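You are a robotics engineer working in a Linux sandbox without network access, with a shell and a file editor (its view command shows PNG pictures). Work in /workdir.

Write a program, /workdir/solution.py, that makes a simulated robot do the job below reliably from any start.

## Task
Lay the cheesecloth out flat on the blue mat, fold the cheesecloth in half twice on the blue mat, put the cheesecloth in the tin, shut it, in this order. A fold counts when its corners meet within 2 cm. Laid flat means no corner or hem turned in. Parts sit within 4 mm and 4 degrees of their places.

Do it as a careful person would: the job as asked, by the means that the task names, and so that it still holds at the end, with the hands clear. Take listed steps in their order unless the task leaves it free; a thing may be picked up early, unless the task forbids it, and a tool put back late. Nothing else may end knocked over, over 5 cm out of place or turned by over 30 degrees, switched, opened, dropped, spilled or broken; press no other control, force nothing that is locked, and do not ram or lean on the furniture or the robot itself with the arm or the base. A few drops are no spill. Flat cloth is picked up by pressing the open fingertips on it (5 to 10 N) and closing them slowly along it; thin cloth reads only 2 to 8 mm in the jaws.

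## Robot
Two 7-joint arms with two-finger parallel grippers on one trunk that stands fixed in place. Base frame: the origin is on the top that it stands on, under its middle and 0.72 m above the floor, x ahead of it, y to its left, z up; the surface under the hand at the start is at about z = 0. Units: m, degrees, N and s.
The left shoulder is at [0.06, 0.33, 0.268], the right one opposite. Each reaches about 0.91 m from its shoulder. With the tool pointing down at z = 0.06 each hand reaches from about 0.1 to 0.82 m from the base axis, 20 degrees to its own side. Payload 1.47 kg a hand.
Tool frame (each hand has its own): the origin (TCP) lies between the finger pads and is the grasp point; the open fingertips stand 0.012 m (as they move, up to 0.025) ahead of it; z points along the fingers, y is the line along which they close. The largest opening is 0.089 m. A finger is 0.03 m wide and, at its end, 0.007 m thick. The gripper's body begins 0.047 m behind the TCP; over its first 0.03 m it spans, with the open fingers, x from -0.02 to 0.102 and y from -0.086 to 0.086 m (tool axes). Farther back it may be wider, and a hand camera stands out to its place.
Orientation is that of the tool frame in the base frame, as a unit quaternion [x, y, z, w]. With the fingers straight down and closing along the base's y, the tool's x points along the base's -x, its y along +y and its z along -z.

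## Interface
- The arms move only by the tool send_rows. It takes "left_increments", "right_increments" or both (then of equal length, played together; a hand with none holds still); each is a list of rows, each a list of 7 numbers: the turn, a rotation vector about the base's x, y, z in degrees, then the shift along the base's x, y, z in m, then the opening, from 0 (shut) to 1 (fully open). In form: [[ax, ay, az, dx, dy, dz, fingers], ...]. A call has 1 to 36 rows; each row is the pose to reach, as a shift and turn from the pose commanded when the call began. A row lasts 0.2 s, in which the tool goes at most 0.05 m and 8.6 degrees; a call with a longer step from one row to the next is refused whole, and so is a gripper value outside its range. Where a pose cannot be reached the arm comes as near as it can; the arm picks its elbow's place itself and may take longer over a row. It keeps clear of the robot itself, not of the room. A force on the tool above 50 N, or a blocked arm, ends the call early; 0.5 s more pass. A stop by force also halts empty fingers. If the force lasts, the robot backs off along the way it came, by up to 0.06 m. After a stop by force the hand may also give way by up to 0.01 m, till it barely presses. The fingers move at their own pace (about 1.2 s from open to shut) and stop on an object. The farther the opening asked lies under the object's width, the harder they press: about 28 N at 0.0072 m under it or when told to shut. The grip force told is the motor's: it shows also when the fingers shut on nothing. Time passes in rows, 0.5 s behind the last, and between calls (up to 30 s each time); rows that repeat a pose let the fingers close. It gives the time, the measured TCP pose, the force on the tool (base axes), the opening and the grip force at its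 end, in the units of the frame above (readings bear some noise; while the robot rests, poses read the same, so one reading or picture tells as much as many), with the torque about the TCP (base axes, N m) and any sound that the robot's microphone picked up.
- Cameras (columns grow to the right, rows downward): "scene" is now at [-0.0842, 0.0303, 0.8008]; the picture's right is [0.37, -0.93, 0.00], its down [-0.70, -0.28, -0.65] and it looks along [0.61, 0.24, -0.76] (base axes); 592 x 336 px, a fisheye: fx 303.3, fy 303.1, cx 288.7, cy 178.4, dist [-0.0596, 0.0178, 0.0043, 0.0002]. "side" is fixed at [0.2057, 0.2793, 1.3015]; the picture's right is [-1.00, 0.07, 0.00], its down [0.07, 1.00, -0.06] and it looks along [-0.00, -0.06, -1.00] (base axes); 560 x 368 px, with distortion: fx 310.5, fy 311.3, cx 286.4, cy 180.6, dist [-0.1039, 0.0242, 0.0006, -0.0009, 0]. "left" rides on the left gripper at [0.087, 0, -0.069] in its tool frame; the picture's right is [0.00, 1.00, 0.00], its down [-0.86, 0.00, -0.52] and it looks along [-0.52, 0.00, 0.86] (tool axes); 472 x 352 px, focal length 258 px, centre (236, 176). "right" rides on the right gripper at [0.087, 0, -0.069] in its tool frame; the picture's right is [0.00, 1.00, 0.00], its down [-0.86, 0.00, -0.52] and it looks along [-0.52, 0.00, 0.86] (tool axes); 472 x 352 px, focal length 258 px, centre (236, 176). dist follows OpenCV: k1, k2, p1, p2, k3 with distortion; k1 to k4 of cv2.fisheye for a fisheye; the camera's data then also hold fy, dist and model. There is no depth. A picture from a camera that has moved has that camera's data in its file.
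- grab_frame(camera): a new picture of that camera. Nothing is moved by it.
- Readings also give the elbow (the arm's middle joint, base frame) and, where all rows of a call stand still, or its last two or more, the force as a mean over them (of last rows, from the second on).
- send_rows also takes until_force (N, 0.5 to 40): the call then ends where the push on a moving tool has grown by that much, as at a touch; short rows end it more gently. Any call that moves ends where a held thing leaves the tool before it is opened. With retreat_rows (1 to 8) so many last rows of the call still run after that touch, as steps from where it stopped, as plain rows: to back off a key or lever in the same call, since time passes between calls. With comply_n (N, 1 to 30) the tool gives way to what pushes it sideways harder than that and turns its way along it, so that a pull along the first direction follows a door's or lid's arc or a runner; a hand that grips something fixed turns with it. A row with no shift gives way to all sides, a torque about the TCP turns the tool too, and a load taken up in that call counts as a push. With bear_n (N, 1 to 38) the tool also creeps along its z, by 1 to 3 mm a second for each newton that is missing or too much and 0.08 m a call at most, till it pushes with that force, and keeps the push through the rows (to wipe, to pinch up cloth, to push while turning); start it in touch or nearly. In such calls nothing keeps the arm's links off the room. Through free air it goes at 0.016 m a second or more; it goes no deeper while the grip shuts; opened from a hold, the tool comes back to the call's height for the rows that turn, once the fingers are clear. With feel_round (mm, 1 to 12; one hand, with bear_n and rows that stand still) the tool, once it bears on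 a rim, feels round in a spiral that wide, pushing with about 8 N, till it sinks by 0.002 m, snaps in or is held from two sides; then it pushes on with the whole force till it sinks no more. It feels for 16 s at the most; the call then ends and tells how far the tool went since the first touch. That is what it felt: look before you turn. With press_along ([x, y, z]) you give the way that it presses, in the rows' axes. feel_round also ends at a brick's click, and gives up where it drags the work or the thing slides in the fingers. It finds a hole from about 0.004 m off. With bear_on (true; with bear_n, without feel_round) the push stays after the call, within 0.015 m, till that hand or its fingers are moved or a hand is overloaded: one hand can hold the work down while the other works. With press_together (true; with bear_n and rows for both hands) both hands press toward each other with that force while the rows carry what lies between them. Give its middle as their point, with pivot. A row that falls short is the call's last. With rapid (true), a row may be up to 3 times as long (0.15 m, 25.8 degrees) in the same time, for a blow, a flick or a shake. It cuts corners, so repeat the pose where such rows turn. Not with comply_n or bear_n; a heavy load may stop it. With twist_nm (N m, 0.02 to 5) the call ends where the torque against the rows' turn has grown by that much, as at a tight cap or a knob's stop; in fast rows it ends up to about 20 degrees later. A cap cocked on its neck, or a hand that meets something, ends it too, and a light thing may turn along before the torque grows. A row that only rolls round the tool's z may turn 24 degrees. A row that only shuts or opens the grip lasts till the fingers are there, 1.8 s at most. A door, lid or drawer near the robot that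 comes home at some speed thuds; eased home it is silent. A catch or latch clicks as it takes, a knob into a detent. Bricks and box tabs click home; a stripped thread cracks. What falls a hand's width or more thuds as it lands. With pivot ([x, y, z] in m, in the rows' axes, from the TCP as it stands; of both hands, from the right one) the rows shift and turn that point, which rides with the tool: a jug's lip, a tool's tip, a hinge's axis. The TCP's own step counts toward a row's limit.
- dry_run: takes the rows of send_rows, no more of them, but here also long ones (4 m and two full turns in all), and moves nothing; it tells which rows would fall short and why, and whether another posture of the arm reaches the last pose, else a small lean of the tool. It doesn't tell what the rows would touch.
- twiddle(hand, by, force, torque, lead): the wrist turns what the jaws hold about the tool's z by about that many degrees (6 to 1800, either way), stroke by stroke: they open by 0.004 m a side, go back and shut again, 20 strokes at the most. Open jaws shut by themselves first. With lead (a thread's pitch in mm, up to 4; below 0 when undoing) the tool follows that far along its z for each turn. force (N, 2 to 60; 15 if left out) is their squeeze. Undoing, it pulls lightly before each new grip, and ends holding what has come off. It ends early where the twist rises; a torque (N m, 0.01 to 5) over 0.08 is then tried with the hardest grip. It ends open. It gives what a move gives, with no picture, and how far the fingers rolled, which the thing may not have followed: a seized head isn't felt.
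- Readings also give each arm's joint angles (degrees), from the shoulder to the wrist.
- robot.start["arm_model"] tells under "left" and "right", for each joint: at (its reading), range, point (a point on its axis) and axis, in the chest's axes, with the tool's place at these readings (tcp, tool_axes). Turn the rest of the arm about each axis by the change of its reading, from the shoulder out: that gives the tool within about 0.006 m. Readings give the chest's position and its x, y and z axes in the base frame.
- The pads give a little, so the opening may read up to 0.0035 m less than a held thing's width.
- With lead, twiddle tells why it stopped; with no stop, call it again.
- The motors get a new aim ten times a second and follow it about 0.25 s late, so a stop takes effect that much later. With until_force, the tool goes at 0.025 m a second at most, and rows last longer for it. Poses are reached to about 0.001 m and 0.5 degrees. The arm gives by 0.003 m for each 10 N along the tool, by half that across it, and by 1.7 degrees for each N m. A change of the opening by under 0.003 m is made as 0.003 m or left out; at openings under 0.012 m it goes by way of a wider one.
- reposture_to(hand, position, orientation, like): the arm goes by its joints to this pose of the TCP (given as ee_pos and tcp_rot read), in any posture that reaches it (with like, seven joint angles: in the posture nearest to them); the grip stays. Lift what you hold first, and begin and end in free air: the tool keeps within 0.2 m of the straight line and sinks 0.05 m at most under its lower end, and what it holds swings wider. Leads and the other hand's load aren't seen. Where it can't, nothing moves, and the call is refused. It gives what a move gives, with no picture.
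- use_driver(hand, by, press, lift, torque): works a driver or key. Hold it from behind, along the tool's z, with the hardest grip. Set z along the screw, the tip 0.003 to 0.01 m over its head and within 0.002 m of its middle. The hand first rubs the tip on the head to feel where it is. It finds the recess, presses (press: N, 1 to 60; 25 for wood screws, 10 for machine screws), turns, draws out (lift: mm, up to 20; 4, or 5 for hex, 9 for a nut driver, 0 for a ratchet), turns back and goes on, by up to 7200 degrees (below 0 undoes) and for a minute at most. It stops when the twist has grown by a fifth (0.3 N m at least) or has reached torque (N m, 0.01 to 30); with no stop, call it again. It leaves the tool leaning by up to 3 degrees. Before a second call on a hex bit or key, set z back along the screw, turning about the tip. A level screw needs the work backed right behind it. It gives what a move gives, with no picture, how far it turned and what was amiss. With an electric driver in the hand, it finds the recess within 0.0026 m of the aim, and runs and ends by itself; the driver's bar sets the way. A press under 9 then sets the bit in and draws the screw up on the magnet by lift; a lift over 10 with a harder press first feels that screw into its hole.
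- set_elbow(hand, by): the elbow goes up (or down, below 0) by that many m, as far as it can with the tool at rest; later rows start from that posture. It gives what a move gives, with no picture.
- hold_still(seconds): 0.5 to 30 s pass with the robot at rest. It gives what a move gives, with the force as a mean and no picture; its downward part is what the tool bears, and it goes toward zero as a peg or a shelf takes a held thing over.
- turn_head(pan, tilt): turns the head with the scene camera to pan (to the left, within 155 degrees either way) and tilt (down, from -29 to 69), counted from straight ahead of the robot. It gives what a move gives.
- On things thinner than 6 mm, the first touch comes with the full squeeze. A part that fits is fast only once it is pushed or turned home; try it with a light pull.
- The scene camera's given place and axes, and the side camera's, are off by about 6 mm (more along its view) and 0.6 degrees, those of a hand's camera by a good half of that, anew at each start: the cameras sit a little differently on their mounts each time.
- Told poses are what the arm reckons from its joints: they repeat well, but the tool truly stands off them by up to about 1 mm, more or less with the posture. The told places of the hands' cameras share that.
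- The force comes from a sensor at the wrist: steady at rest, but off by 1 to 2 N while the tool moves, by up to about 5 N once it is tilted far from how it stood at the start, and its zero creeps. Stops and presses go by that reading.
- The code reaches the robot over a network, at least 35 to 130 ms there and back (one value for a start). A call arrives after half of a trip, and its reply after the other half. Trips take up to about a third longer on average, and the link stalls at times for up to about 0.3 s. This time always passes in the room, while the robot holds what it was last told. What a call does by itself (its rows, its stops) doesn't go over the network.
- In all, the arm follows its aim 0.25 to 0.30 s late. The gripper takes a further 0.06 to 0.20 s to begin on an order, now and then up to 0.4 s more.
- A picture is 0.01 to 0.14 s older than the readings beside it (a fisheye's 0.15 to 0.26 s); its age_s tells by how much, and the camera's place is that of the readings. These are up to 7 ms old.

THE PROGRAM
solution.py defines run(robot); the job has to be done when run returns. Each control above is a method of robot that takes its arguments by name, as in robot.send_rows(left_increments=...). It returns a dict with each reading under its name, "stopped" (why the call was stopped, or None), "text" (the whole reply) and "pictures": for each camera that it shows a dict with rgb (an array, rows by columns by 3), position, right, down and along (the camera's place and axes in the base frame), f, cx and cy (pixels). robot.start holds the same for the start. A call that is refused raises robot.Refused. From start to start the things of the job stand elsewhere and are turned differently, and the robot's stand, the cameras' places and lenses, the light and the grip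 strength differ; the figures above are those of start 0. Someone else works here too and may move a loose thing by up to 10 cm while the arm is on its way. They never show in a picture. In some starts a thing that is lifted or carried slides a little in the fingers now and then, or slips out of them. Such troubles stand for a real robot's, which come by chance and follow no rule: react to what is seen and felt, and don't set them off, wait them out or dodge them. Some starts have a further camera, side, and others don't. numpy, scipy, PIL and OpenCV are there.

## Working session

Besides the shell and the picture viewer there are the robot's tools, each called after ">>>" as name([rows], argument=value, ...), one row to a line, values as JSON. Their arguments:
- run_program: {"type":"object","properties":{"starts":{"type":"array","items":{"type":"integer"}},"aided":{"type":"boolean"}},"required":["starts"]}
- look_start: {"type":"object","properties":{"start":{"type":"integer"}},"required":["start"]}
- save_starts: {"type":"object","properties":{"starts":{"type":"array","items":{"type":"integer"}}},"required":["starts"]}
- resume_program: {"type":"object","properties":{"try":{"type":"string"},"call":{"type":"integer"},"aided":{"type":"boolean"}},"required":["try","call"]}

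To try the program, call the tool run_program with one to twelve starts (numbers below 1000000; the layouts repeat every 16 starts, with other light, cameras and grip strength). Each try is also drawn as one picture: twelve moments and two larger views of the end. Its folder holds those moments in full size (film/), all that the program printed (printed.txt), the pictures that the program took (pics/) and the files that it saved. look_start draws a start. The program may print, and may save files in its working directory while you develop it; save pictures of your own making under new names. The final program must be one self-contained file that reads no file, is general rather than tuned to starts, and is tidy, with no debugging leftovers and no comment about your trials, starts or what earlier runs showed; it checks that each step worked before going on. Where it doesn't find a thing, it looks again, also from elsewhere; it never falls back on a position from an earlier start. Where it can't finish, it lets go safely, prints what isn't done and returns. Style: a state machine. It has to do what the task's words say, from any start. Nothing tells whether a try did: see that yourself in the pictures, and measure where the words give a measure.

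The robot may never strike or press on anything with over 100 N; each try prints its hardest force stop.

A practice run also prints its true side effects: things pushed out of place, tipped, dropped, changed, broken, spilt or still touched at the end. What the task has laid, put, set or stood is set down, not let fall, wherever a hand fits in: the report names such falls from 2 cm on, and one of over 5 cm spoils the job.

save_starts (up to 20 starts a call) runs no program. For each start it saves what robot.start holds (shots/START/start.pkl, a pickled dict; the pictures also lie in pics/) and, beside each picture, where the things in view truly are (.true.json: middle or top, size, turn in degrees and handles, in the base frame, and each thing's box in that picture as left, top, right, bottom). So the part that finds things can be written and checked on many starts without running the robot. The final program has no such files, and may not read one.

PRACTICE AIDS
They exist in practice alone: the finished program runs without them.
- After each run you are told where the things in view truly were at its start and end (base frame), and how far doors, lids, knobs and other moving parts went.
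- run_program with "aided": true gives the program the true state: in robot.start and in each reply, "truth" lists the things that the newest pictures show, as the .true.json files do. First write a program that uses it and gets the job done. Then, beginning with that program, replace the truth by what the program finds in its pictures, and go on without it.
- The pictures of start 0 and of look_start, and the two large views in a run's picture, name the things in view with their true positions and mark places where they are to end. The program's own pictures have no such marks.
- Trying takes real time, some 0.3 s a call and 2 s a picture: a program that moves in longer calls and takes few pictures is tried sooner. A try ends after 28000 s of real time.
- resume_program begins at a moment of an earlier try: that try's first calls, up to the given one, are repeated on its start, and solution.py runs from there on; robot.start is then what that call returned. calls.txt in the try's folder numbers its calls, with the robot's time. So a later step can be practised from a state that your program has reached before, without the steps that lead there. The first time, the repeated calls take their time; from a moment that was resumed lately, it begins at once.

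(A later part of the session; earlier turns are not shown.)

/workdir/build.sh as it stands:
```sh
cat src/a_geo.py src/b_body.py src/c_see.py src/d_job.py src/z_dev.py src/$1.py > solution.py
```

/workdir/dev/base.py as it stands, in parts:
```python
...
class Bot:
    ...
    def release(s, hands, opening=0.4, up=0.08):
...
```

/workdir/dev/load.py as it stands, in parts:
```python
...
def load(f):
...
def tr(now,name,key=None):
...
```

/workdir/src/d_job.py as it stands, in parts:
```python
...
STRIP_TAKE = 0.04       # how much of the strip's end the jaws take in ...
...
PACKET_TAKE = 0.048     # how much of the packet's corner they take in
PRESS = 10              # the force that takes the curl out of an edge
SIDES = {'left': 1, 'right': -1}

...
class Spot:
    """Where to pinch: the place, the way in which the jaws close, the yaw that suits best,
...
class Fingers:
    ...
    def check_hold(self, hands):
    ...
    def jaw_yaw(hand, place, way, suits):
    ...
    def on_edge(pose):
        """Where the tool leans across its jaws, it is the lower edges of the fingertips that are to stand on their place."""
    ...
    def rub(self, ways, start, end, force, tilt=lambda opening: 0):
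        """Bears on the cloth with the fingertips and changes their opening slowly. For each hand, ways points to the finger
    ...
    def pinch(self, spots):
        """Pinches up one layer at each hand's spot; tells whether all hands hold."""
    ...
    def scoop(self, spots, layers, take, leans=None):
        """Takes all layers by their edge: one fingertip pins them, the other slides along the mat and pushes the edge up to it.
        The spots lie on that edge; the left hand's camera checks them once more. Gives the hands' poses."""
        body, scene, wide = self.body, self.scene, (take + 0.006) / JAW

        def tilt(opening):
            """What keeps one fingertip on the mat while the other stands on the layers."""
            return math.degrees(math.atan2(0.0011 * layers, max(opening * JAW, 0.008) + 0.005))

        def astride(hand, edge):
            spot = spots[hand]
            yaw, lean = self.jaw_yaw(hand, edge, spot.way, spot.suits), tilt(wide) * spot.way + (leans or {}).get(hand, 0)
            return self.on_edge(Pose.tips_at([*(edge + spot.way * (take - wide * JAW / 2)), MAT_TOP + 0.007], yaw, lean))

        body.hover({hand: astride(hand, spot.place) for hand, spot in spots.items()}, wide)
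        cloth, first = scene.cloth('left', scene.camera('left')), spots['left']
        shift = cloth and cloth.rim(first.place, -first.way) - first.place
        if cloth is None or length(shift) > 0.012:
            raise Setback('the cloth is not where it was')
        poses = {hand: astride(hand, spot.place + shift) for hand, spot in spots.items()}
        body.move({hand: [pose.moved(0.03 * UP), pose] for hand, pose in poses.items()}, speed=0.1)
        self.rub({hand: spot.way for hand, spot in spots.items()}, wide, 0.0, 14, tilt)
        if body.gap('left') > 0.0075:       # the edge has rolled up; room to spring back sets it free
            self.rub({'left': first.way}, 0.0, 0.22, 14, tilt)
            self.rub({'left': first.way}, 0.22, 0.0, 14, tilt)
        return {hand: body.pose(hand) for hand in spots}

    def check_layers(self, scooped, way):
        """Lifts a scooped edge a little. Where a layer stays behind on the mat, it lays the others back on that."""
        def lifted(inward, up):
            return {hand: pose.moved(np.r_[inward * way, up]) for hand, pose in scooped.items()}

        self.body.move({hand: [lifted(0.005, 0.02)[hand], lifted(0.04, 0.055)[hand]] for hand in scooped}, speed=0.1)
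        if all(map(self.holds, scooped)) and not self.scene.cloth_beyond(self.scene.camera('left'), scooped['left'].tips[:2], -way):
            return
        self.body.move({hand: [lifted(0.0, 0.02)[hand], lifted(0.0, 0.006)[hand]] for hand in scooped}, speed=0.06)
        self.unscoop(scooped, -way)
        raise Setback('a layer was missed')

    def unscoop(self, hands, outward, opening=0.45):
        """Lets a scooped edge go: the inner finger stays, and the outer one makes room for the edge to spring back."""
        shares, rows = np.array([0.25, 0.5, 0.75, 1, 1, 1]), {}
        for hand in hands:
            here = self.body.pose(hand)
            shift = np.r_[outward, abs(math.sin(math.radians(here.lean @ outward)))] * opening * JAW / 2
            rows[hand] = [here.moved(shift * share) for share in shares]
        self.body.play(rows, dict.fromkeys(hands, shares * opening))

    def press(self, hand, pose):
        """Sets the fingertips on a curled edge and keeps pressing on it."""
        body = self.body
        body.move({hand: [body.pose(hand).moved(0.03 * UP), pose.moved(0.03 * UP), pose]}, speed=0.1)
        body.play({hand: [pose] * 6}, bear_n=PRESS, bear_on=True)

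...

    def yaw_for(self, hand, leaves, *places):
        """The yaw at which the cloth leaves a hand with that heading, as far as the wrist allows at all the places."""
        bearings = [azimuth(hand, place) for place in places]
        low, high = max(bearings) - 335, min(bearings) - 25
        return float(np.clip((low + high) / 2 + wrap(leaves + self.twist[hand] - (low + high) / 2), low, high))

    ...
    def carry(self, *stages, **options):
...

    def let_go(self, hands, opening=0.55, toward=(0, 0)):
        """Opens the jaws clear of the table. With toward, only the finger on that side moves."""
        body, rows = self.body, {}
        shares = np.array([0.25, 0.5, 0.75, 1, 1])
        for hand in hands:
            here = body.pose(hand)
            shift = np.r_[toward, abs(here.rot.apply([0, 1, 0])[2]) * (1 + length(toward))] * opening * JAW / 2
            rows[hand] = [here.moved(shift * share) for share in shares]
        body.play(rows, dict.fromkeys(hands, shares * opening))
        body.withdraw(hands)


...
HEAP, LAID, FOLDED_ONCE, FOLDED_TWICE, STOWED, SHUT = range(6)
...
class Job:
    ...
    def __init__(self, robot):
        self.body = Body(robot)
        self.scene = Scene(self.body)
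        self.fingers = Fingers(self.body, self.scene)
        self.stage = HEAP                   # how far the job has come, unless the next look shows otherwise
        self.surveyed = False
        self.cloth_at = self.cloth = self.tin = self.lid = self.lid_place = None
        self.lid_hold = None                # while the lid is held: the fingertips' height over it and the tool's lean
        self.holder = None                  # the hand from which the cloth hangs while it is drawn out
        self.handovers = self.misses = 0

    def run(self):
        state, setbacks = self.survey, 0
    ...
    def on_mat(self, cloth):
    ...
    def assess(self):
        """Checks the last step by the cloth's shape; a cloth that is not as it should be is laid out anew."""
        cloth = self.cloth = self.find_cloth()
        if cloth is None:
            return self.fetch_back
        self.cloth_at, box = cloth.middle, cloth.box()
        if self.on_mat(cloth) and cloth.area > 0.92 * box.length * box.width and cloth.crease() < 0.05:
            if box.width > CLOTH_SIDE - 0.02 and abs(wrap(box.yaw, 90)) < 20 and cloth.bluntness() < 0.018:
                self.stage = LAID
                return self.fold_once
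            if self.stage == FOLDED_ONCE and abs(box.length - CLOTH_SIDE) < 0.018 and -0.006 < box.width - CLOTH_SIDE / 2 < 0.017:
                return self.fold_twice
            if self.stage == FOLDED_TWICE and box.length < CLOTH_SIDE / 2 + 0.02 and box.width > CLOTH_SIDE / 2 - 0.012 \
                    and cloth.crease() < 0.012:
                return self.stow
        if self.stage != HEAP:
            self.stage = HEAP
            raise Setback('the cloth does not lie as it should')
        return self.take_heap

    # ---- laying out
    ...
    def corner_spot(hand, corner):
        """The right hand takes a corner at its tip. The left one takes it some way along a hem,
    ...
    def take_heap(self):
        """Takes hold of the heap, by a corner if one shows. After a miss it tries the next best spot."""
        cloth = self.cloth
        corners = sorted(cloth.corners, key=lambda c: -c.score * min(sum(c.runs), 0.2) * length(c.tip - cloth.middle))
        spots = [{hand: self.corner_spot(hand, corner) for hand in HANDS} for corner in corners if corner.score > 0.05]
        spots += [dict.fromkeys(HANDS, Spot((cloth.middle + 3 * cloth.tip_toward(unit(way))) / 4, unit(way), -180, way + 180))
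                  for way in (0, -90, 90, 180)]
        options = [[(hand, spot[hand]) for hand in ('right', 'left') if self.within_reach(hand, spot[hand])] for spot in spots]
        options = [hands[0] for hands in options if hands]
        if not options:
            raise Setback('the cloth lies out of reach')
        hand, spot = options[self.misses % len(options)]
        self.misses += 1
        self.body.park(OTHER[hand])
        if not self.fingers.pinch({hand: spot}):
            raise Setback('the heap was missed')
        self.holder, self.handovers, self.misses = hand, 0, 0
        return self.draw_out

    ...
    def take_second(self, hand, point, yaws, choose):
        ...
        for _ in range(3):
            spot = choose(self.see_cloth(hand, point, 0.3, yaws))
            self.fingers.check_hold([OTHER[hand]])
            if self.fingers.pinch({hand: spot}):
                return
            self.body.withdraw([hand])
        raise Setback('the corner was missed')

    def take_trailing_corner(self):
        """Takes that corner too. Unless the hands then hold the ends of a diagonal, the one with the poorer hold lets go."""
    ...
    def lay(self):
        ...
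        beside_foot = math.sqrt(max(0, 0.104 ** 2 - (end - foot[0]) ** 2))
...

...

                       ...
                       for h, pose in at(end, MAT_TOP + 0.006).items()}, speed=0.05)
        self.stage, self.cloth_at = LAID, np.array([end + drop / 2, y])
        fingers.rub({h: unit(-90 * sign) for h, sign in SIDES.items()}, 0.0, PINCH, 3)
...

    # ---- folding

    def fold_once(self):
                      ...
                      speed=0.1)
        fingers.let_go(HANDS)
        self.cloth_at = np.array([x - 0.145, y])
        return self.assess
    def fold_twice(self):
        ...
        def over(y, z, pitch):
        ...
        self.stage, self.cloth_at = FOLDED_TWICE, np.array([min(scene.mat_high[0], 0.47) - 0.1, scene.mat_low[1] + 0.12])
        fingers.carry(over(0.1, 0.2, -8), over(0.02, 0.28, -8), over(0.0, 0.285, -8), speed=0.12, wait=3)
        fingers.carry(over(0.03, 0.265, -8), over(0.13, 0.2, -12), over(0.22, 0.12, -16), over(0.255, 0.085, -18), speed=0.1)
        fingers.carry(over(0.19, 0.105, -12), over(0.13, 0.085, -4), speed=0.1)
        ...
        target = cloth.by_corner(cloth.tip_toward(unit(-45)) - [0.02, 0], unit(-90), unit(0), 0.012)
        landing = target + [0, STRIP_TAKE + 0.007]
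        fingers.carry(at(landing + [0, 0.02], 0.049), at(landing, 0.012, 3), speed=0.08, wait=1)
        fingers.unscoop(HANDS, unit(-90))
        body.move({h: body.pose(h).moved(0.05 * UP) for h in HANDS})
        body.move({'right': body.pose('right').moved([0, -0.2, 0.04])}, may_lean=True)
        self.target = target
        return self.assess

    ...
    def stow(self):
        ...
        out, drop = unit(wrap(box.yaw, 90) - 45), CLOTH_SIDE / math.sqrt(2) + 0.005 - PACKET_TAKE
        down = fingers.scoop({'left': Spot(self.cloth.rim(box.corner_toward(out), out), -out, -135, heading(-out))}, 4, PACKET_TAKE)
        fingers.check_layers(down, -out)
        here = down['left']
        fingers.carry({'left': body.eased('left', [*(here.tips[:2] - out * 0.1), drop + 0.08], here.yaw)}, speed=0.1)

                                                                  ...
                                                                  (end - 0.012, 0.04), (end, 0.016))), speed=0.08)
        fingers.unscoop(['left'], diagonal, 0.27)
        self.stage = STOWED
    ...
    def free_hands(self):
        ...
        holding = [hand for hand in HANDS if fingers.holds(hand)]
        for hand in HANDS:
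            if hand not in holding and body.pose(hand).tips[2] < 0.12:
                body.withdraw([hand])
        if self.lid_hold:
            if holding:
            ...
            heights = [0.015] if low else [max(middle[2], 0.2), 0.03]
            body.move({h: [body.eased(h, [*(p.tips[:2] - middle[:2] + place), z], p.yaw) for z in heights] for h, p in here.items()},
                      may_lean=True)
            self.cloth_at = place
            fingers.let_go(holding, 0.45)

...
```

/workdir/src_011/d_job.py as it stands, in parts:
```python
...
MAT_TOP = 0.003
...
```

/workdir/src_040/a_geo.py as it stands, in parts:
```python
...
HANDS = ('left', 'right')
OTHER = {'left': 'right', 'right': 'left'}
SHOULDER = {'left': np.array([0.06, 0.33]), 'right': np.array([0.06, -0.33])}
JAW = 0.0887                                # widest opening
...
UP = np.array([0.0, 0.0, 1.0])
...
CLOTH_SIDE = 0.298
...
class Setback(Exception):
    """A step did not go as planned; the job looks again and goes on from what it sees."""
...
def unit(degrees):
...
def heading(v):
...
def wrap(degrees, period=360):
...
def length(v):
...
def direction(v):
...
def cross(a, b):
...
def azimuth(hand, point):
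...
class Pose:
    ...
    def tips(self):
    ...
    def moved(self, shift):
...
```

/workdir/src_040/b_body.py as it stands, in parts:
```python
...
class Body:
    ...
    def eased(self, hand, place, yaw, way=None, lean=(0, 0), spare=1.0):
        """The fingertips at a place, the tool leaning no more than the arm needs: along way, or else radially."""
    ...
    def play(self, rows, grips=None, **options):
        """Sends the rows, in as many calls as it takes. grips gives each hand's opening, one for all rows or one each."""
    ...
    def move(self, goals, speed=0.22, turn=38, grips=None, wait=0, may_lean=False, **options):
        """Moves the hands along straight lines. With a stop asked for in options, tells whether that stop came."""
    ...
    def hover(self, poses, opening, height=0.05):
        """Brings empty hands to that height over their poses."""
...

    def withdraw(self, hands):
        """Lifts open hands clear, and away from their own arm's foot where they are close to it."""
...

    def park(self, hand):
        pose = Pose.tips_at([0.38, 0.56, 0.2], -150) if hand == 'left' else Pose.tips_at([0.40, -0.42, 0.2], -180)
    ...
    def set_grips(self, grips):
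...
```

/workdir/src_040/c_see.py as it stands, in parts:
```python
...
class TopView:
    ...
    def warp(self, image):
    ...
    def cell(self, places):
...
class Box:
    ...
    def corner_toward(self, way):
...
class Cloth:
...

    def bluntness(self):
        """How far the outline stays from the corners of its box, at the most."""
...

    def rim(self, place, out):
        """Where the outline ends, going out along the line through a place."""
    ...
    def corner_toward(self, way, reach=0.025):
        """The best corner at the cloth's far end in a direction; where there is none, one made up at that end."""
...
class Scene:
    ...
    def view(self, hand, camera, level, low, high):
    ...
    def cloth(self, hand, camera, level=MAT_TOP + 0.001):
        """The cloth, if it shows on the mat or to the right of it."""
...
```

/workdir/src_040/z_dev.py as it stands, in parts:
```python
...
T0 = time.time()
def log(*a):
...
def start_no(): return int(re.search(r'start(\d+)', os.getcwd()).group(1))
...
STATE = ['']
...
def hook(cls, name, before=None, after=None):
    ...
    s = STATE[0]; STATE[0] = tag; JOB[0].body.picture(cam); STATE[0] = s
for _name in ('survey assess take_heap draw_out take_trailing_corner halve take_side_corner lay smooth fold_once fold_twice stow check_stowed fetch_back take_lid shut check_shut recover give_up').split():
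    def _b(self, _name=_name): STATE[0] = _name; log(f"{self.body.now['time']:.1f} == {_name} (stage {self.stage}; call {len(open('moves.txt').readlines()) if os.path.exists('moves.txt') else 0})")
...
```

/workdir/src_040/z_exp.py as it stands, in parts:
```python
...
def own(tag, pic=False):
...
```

View /tmp/m1.png

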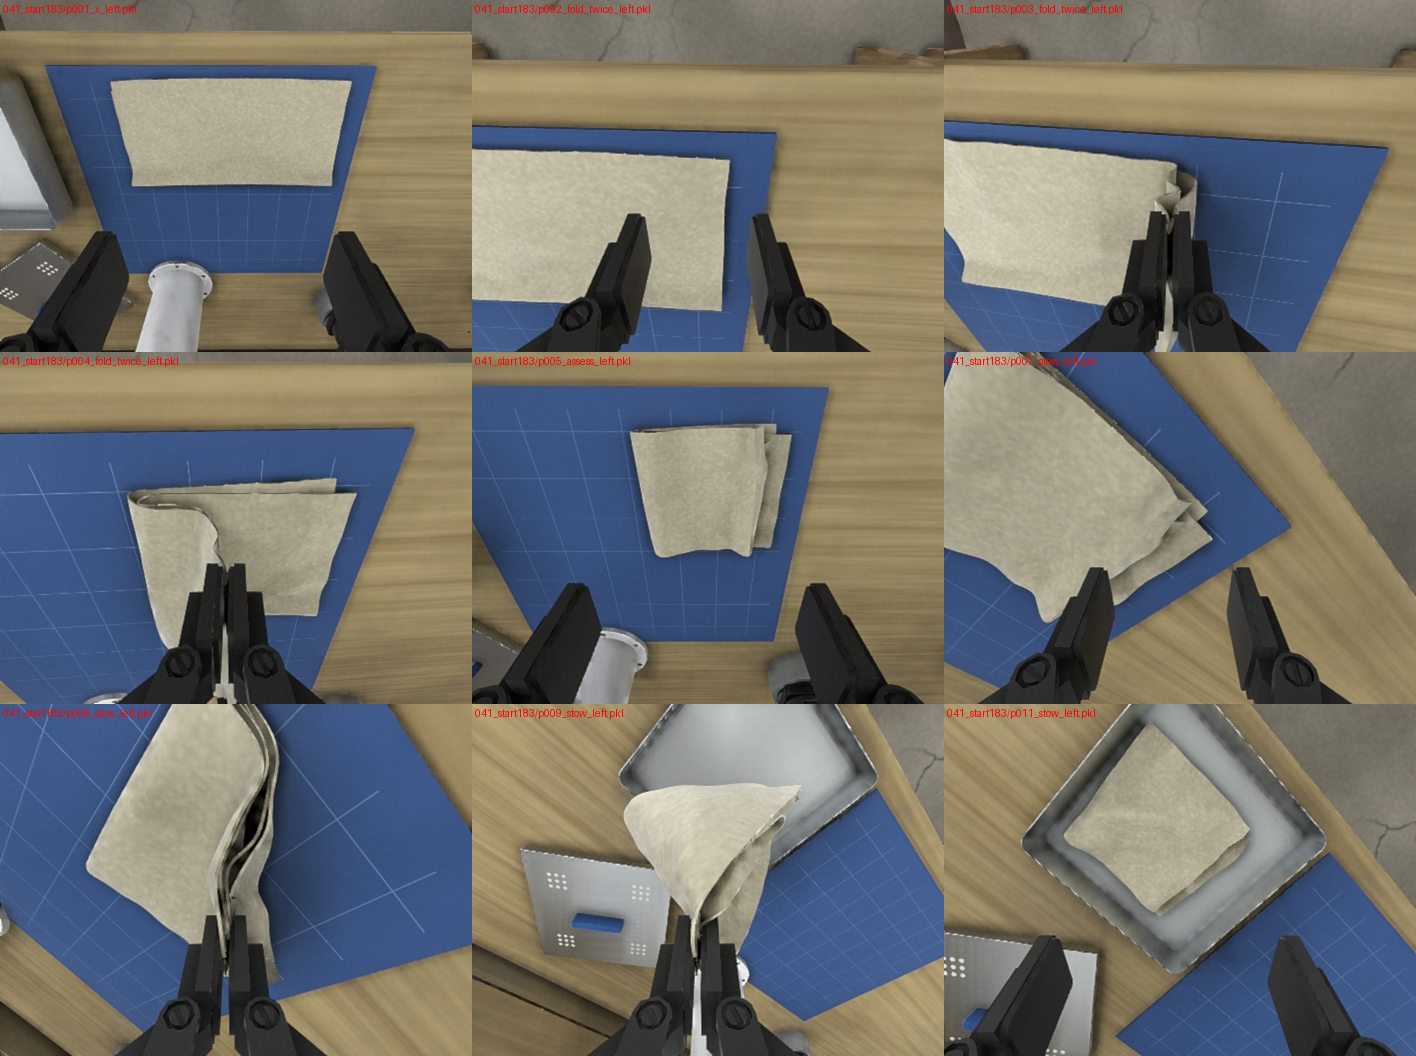

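```bash
cd /workdir/dev; cat t22.py; python3 t22.py bad '03[4-7]_*'
```

```text
from load import *
import cv2
kind=sys.argv[1]; tiles=[]
for f in sorted(sum((glob.glob(f'/workdir/runs/{g}/p*_assess_*.pkl') for g in sys.argv[2:]),[])):
    s,h,cam,now=load(f); c=s.cloth(h,cam); T=tr(now,'cheesecloth')
    if c is None or T is None: continue
    b=c.box(); o=T['lies_open']
    if not {'flat':o>0.6,'bad':0.6<o<0.975,'strip':0.44<o<0.6,'packet':b.length<0.2 and c.area>0.8*b.length*b.width}[kind]: continue
    R=0.1 if kind=='packet' else 0.19
    key=(f.split('/')[3],str(T['own_corners']))
    if tiles and key==last: continue
    last=key
    v=s.view(h,cam,0.005,b.middle-R,b.middle+R)
    im=cv2.resize(v.warp(cam['rgb'])[::-1,::-1],(320,320)); k=320/(2000*R)
    for i,p in enumerate(T['own_corners']):
        q=v.cell(np.array(p[:2]))*k; cv2.circle(im,(319-int(q[0]),319-int(q[1])),2,(255,0,0),-1)
    cv2.putText(im,f"{f[14:31]} {o} {spread(now)[-1]*1e3:.0f} c{c.crease()*1e3:.0f} b{c.bluntness()*1e3:.0f}",(2,315),0,0.42,(255,0,0),1)
    tiles.append(im)
print(len(tiles)); tiles=tiles[-20:]
while len(tiles)%5: tiles.append(np.zeros_like(tiles[0]))
cv2.imwrite('/tmp/m1.png',np.vstack([np.hstack(tiles[i:i+5]) for i in range(0,len(tiles),5)])[...,::-1])
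10
```

View /tmp/m1.png

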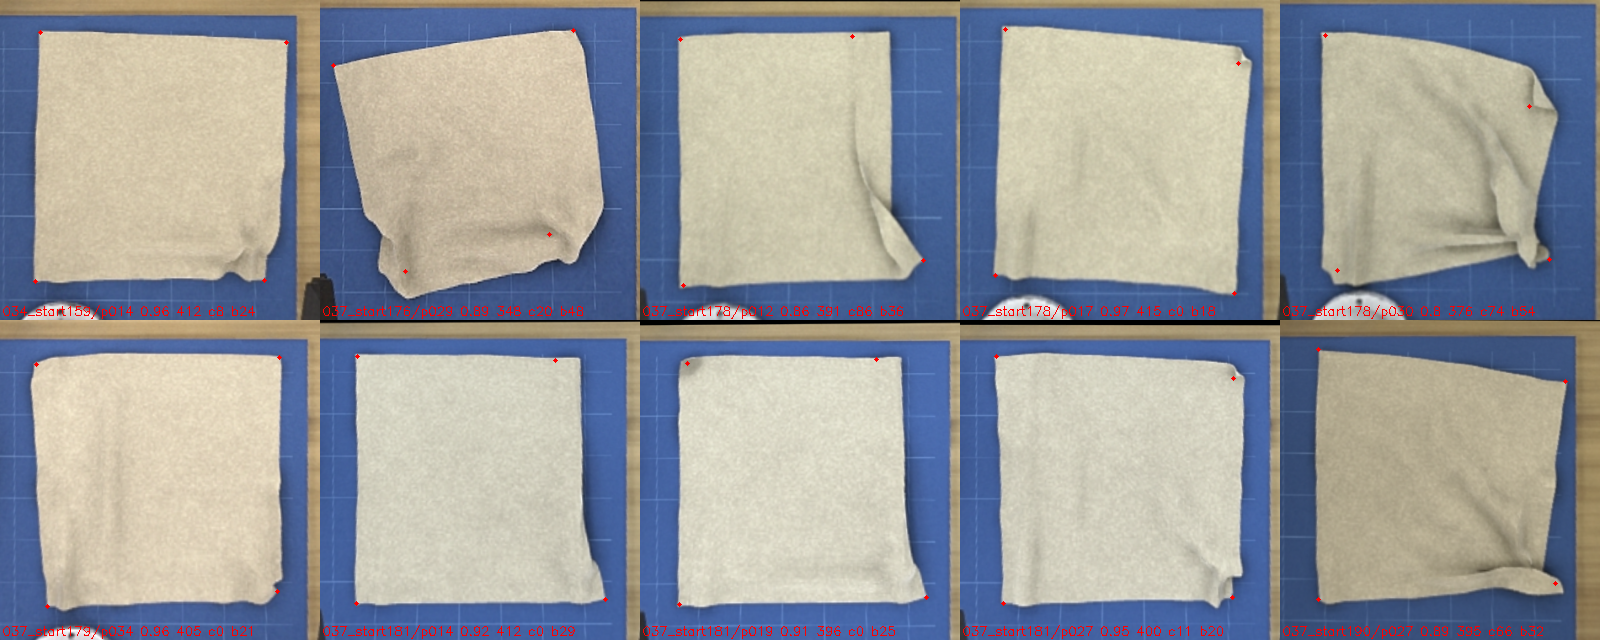

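```bash
cd /workdir; python3 - <<'E'
s=open('src/b_body.py').read()
a=s.index("    def withdraw(self, hands):"); b=s.index("    def park(self, hand):")
s=s[:a]+'''    def close_together(self):
        return length(self.pose('left').tips - self.pose('right').tips) < 0.19

    def withdraw(self, hands):
        """Lifts open hands clear: away from their own arm's foot where they are close to it, and the right one away from the left."""
        if self.close_together():
            self.move({hand: self.pose(hand).moved(0.05 * UP) for hand in hands})
            if 'right' in hands:
                self.move({'right': self.pose('right').moved([0, -0.2, 0.04])}, may_lean=True)
            return
        goals = {}
        for hand in hands:
            here = self.pose(hand)
            away = np.r_[unit(azimuth(hand, here.tips)), 0] * max(0, 0.16 - length(here.tips[:2] - SHOULDER[hand]))
            goals[hand] = [here.moved(0.035 * UP + 0.3 * away), self.eased(hand, here.tips + 0.09 * UP + away, here.yaw)]
        self.move(goals, may_lean=True)

'''+s[b:]
open('src/b_body.py','w').write(s)

s=open('src/c_see.py').read()
a=s.index("    def bluntness(self):"); b=s.index("    def rim(self, place, out):")
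s=s[:a]+'''    def bluntest(self):
        """The corner of the box that the outline stays farthest from: the outline's nearest point, and the step from that to the corner."""
        box = self.box()
        corners = [box.corner_toward(unit(box.yaw + turn)) for turn in range(45, 360, 90)]
        nearest = [self.edge[np.linalg.norm(self.edge - corner, axis=1).argmin()] for corner in corners]
        return max(((point, corner - point) for point, corner in zip(nearest, corners)), key=lambda pair: length(pair[1]))

'''+s[b:]
open('src/c_see.py','w').write(s)

s=open('src/d_job.py').read()
a=s.index("    def press(self, hand, pose):"); b=s.index("    def yaw_for(self")
s=s[:a]+'''    def shove(self, shifts, force=5):
        """Bears on the cloth and slides its top layer a little."""
        rows = {hand: [self.body.pose(hand).moved(np.r_[share * shift, 0]) for share in (0, 0, 0, 0, 0.25, 0.5, 0.75, 1, 1)]
                for hand, shift in shifts.items()}
        self.body.play(rows, bear_n=force)

    def knead(self, hand, pin, out, layers, openings):
        """Pins the cloth with one fingertip; the other rubs out from there, back, and out again, to these openings."""
        body, yaw = self.body, self.jaw_yaw(hand, pin, out, self.body.pose(hand).yaw)
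        pose = self.on_edge(body.eased(hand, [*pin, MAT_TOP + 0.003 + 0.0015 * layers], yaw, unit(yaw), spare=0.3))
        body.hover({hand: pose}, 0.0, 0.04)
        body.set_grips({hand: 0.0})
        body.move({hand: pose}, speed=0.08)
        for start, end in zip([0.0, *openings], openings):
            self.rub({hand: -out}, start, end, 7)
        body.withdraw([hand])

'''+s[b:]
s=s.replace("PRESS = 10              # the force that takes the curl out of an edge\n","OVERHANG = 0.007\nPRESHIFT = 0.0\nPITCH = -12\n")
s=s.replace("""        self.rub({hand: spot.way for hand, spot in spots.items()}, wide, 0.0, 14, tilt)
        if body.gap""","""        if layers == 2 and PRESHIFT:
            self.shove({'left': PRESHIFT * first.way})
        self.rub({hand: spot.way for hand, spot in spots.items()}, wide, 0.0, 14, tilt)
        if body.gap""")
s=s.replace('''    def let_go(self, hands, opening=0.55, toward=(0, 0)):
        """Opens the jaws clear of the table. With toward, only the finger on that side moves."""
        body, rows = self.body, {}
        shares = np.array([0.25, 0.5, 0.75, 1, 1])
        for hand in hands:
            here = body.pose(hand)
            shift = np.r_[toward, abs(here.rot.apply([0, 1, 0])[2]) * (1 + length(toward))] * opening * JAW / 2
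            rows[hand] = [here.moved(shift * share) for share in shares]
        body.play(rows, dict.fromkeys(hands, shares * opening))
        body.withdraw(hands)
''','''    def release(self, hands, opening=0.55, toward=(0, 0)):
        """Opens the jaws clear of the table. With toward, only the finger on that side moves."""
        body, rows = self.body, {}
        shares = np.array([0.25, 0.5, 0.75, 1, 1, 1])
        for hand in hands:
            here = body.pose(hand)
            shift = np.r_[toward, abs(here.rot.apply([0, 1, 0])[2]) * (1 + length(toward))] * opening * JAW / 2
            rows[hand] = [here.moved(shift * share) for share in shares]
        body.play(rows, dict.fromkeys(hands, shares * opening))

    def let_go(self, hands):
        self.release(hands)
        self.body.withdraw(hands)
''')
a=s.index("    def unscoop(self, hands"); b=s.index("    def shove(self")
s=s[:a]+s[b:]
s=s.replace("self.unscoop(scooped, -way)","self.release(scooped, 0.45, -way)").replace("fingers.unscoop(['left'], diagonal, 0.27)","fingers.release(['left'], 0.27, diagonal)")
s=s.replace("fingers.let_go(holding, 0.45)","fingers.let_go(holding)")
# assess and mend
s=s.replace("cloth.bluntness() < 0.018:","length(cloth.bluntest()[1]) < 0.017:")
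s=s.replace("""        if self.stage != HEAP:
            self.stage = HEAP
            raise Setback('the cloth does not lie as it should')
        return self.take_heap
""","""        if self.stage == LAID and self.mends < 4 and self.on_mat(cloth) and cloth.area > 0.75 * CLOTH_SIDE ** 2:
            return self.mend
        if self.stage != HEAP:
            self.stage = HEAP
            raise Setback('the cloth does not lie as it should')
        return self.take_heap
""")
s=s.replace("self.handovers = self.misses = 0\n\n    def run","self.handovers = self.misses = self.mends = 0\n\n    def run")
s=s.replace("self.stage, self.cloth_at = LAID, np.array([end + drop / 2, y])","self.stage, self.cloth_at, self.mends = LAID, np.array([end + drop / 2, y]), 0")
s=s.replace('''    # ---- folding
''','''    def mend(self):
        """Kneads the place where the laid cloth falls short of a square; that rolls out a corner or a hem that is turned in."""
        cloth, self.mends = self.cloth, self.mends + 1
        box, (place, lack) = cloth.box(), cloth.bluntest()
        if length(lack) < 0.015:
            side = unit(wrap(box.yaw, 180) - 90 if abs(wrap(box.yaw, 180)) < 45 else wrap(box.yaw, 180) + 90 * np.sign(-wrap(box.yaw, 180)))
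            place, lack = cloth.rim(box.middle, side), side
        out = direction(lack)
        edge = cloth.rim(place + 0.012 * np.sign(cross(out, cloth.middle - place)) * unit(heading(out) + 90), out)
        hand = 'right' if place[1] < box.middle[1] else 'left'
        self.body.park(OTHER[hand])
        self.fingers.knead(hand, edge - 0.075 * out, out, 1, [0.75, 0.15, 0.95])
        return self.assess

    # ---- folding
''')
s=s.replace("""        fingers.let_go(HANDS)
        self.cloth_at = np.array([x - 0.145, y])""","""        fingers.release(HANDS)
        fingers.shove(dict.fromkeys(HANDS, -OVERHANG * ahead))
        self.body.withdraw(HANDS)
        self.cloth_at = np.array([x - 0.145, y])""")
s=s.replace("fingers.carry(over(0.03, 0.265, -8), over(0.13, 0.2, -12), over(0.22, 0.12, -16), over(0.255, 0.085, -18), speed=0.1)",
 "fingers.carry(over(0.03, 0.265, PITCH), over(0.13, 0.2, PITCH), over(0.22, 0.12, PITCH), over(0.255, 0.085, PITCH), speed=0.1)")
s=s.replace("over(0.02, 0.28, -8), over(0.0, 0.285, -8)","over(0.02, 0.28, PITCH / 2), over(0.0, 0.285, PITCH)")
s=s.replace("""        landing = target + [0, STRIP_TAKE + 0.007]""","""        landing = target + [0, STRIP_TAKE + 0.003]""")
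s=s.replace("""        fingers.unscoop(HANDS, unit(-90))
        body.move({h: body.pose(h).moved(0.05 * UP) for h in HANDS})
        body.move({'right': body.pose('right').moved([0, -0.2, 0.04])}, may_lean=True)
""","""        fingers.release(['left'], 0.45, unit(-90))
        fingers.rub({'right': unit(90)}, 0.0, 0.55, 4)
        body.withdraw(HANDS)
        fingers.knead('left', target + [0, 0.062], unit(-90), 4, [0.6])
""")
# handover
s=s.replace("""            self.fingers.check_hold([OTHER[hand]])
            if self.fingers.pinch({hand: spot}):
                return
""","""            self.fingers.check_hold([OTHER[hand]])
            if length(spot.place - self.body.pose(OTHER[hand]).tips[:2]) < 0.17:
                self.cloth_at, self.loose_end = spot.place, spot.place
                raise Setback('the cloth has not opened out')
            if self.fingers.pinch({hand: spot}):
                return
""")
s=s.replace("""        spots = [{hand: self.corner_spot(hand, corner) for hand in HANDS} for corner in corners if corner.score > 0.05]
""","""        corners = [corner for corner in corners if corner.score > 0.05]
        if self.loose_end is not None:
            corners.insert(0, cloth.corner_toward(direction(self.loose_end - cloth.middle)))
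        spots = [{hand: self.corner_spot(hand, corner) for hand in HANDS} for corner in corners]
""")
s=s.replace("self.holder, self.handovers, self.misses = hand, 0, 0","self.holder, self.loose_end, self.handovers, self.misses = hand, None, 0, 0")
s=s.replace("        self.handovers = self.misses = self.mends = 0\n","        self.loose_end = None               # where the corners of a cloth that is still folded are known to lie\n        self.handovers = self.misses = self.mends = 0\n")
s=s.replace("        self.target = target\n","        self.target = self.loose_end = target\n")
s=s.replace("        here = down['left']\n        fingers.carry({'left': body.eased('left', [*(here.tips[:2] - out * 0.1)","        here, self.loose_end = down['left'], None\n        fingers.carry({'left': body.eased('left', [*(here.tips[:2] - out * 0.1)")
s=s.replace("Spot(self.cloth.rim(box.corner_toward(out), out), -out,","Spot(self.cloth.rim(box.corner_toward(out) + 0.005 * unit(heading(out) + 90), out), -out,")
s=s.replace("body.eased(h, [*(p.tips[:2] - middle[:2] + place), z], p.yaw) for z in heights]","body.eased(h, [*(p.tips[:2] - middle[:2] + place), z], p.yaw, lean=p.lean * body.close_together())\n                           for z in heights]")
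s=s.replace("""        for hand in HANDS:
            if hand not in holding and body.pose(hand).tips[2] < 0.12:
                body.withdraw([hand])
""","""        for hand in HANDS:
            if hand not in holding and (body.pose(hand).tips[2] < 0.12 or body.close_together()):
                body.withdraw([hand])
""")
open('src/d_job.py','w').write(s)
s=open('src/z_dev.py').read()
s=s.replace("lay smooth fold_once","lay mend fold_once")
open('src/z_dev.py','w').write(s)
E
cat > src/x18.py <<'E'
exec(open('/workdir/src/z_exp.py').read())
N = start_no()
PRESHIFT, PITCH, PACKET_TAKE = (0.0, 0.005)[N % 2], (-12, -35)[N // 2 % 2], (0.048, 0.056, 0.052)[N % 3]
def setup(job):
    log('RES', PRESHIFT, PITCH, PACKET_TAKE)
    rec = job.recover
    def recover():
        return None if time.time() - T0 > 1200 else rec()
    job.recover = recover
    job.take_lid = lambda: None
def late(): return STATE[0] in ('fold_twice', 'stow')
hook(Job, 'fold_twice', before=lambda s: own('strip'), after=lambda s, r: (own('folded'), log('RES target', s.target)))
hook(Fingers, 'rub', after=lambda s, r, ways, a, b, *_: (late() or STATE[0] == 'mend') and own('rub ' + ''.join(h[0] for h in ways)))
hook(Fingers, 'carry', after=lambda s, r, *a: late() and own('carry'))
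hook(Fingers, 'release', after=lambda s, r, *a: STATE[0] in ('fold_once', 'fold_twice', 'stow') and own('freed'))
hook(Fingers, 'shove', after=lambda s, r, *a: own('shoved'))
hook(Job, 'check_stowed', before=lambda s: own('stowed'))
hook(Cloth, 'crease', after=lambda s, r: log(f'     crease {r:.3f} blunt {length(s.bluntest()[1]):.3f}'))
E
sh build.sh x18; printf '%s\n' 177 178 180 189 | xargs -P2 -I{} sh -c 'python3 dev/mock.py {} 2>&1 | tail -4 | cut -c1-200'; grep -n "def mend" -A16 src/d_job.py
```

```text
['check_stowed'] 26
['check_stowed'] 27
['check_stowed'] 17
['check_stowed'] 19
436:    def mend(self):
437-        """Kneads the place where the laid cloth falls short of a square; that rolls out a corner or a hem that is turned in."""
438-        cloth, self.mends = self.cloth, self.mends + 1
439-        box, (place, lack) = cloth.box(), cloth.bluntest()
440-        if length(lack) < 0.015:
441-            side = unit(wrap(box.yaw, 180) - 90 if abs(wrap(box.yaw, 180)) < 45 else wrap(box.yaw, 180) + 90 * np.sign(-wrap(box.yaw, 180)))
442-            place, lack = cloth.rim(box.middle, side), side
443-        out = direction(lack)
444-        edge = cloth.rim(place + 0.012 * np.sign(cross(out, cloth.middle - place)) * unit(heading(out) + 90), out)
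445-        hand = 'right' if place[1] < box.middle[1] else 'left'
446-        self.body.park(OTHER[hand])
447-        self.fingers.knead(hand, edge - 0.075 * out, out, 1, [0.75, 0.15, 0.95])
448-        return self.assess
449-
450-    # ---- folding
451-
452-    def fold_once(self):
```

```bash
cd /workdir; python3 - <<'E'
s=open('src/d_job.py').read()
s=s.replace(" * (1 + length(toward))] * opening","] * opening")
a=s.index("    def mend(self):"); b=s.index("    # ---- folding")
s=s[:a]+'''    def mend(self):
        """Kneads the place where the laid cloth falls short of a square; that rolls out a corner or a hem that is turned in."""
        cloth, box, (place, lack) = self.cloth, self.cloth.box(), self.cloth.bluntest()
        out, self.mends = direction(lack), self.mends + 1
        if length(lack) < 0.015:
            out = unit(box.yaw + 90) * np.sign(unit(box.yaw + 90) @ unit(-45)) * (1 if self.mends < 4 else -1)
            place = cloth.rim(box.middle, out)
        edge = cloth.rim(place + unit(heading(out) + 90) * np.clip(0.15 * cross(out, cloth.middle - place), -0.016, 0.016), out)
        hand = 'right' if place[1] < box.middle[1] else 'left'
        self.body.park(OTHER[hand])
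        self.fingers.knead(hand, edge - 0.075 * out, out, 1, [0.75, 0.15, 0.95])
        return self.assess

'''+s[b:]
open('src/d_job.py','w').write(s)
E
sh build.sh x18; cat dev/load.py; cat > dev/t25.py <<'E'
from load import *
import cv2
tiles=[]
for f in sorted(sum((glob.glob(f'/workdir/runs/{g}/p*_assess_*.pkl') for g in sys.argv[1:]),[])):
    s,h,cam,now=load(f); c=s.cloth(h,cam); T=tr(now,'cheesecloth')
    if c is None or T is None or not 0.6<T['lies_open']<0.975: continue
    b=c.box(); R=0.19; v=s.view(h,cam,0.005,b.middle-R,b.middle+R)
    im=cv2.resize(v.warp(cam['rgb'])[::-1,::-1],(320,320)); k=320/(2000*R)
    P=lambda p: tuple(319-(v.cell(np.array(p[:2]))*k).astype(int))
    place,lack=c.bluntest(); out=direction(lack)
    edge = c.rim(place + unit(heading(out) + 90) * np.clip(0.15 * cross(out, c.middle - place), -0.016, 0.016), out)
    cv2.line(im,P(edge-0.075*out),P(edge),(255,0,0),2); tiles.append(im)
tiles=tiles[-15:]
while len(tiles)%5: tiles.append(np.zeros_like(tiles[0]))
cv2.imwrite('/tmp/m1.png',cv2.resize(np.vstack([np.hstack(tiles[i:i+5]) for i in range(0,len(tiles),5)])[...,::-1],None,fx=.7,fy=.7))
E
sed -i 's/c.bluntness()/length(c.bluntest()[1])/' dev/t22.py; cd dev; python3 t25.py '03[4-7]_*'
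```

```text
import sys,types,pickle,glob,re,numpy as np
np.set_printoptions(precision=4, suppress=True, linewidth=200)
mod=types.ModuleType('sol'); sys.modules['sol']=mod; G=mod.__dict__
exec(''.join(open(f'/workdir/src/{n}.py').read() for n in ('a_geo','b_body','c_see','d_job')),G)
from sol import *
def load(f):
    cam,now,ex=pickle.load(open(f,'rb')); h=f[:-4].split('_')[-1]
    s=Scene(None); s.mount[h],s.wood[h],s.edge_x,(s.mat_low,s.mat_high)=ex['mount'],ex['wood'],ex['edge_x'],ex['mat']
    return s,h,remounted(cam,ex['mount']),now
def tr(now,name,key=None):
    for t in now.get('truth') or []:
        if t['name']==name and (key is None or key in t): return t
def spread(now):
    c=np.array(tr(now,'cheesecloth')['own_corners']); D=c[:,None]-c
    return np.sort(np.linalg.norm(D[...,:2],axis=2)[np.triu_indices(4,1)])
```

View /tmp/m1.png

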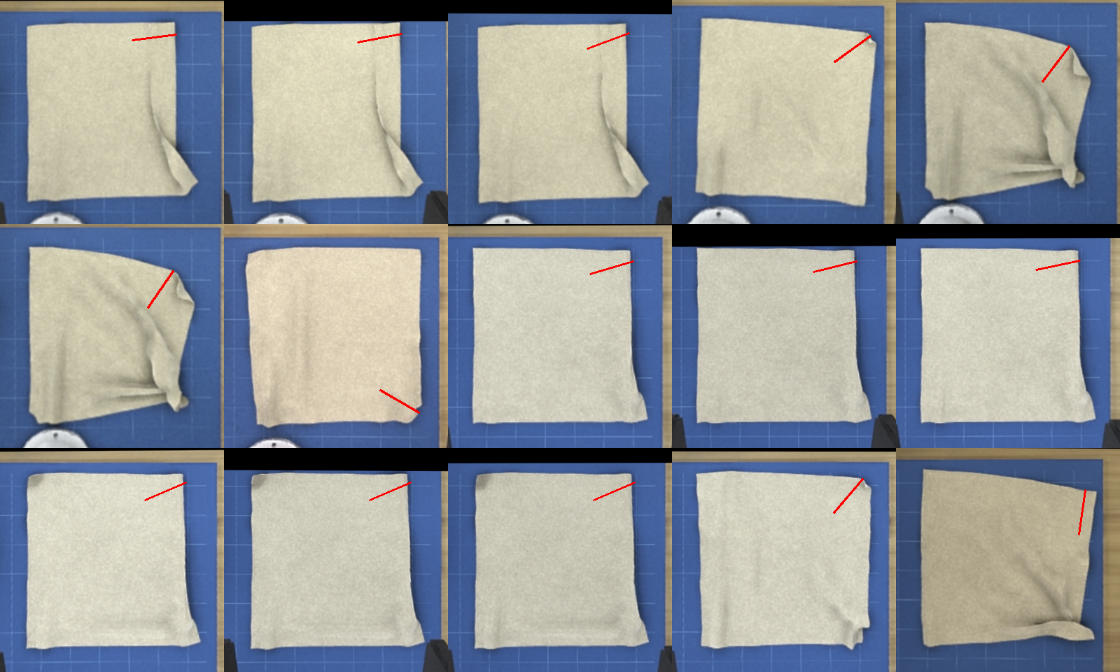

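```bash
cd /workdir; python3 - <<'E'
s=open('src/d_job.py').read()
s=s.replace("""        out, self.mends = direction(lack), self.mends + 1
        if length(lack) < 0.015:""","""        axes, self.mends = (unit(box.yaw), unit(box.yaw + 90)), self.mends + 1
        out = direction(sum(axis * np.sign(axis @ lack) for axis in axes if abs(axis @ lack) > 0.45 * length(lack)))
        if length(lack) < 0.015:""").replace("out = unit(box.yaw + 90) * np.sign(unit(box.yaw + 90) @ unit(-45))","out = axes[1] * np.sign(axes[1] @ unit(-45))")
open('src/d_job.py','w').write(s)
E
sh build.sh x18; python3 dev/mock.py 181 | tail -3
```

```text
['check_stowed'] 8
```

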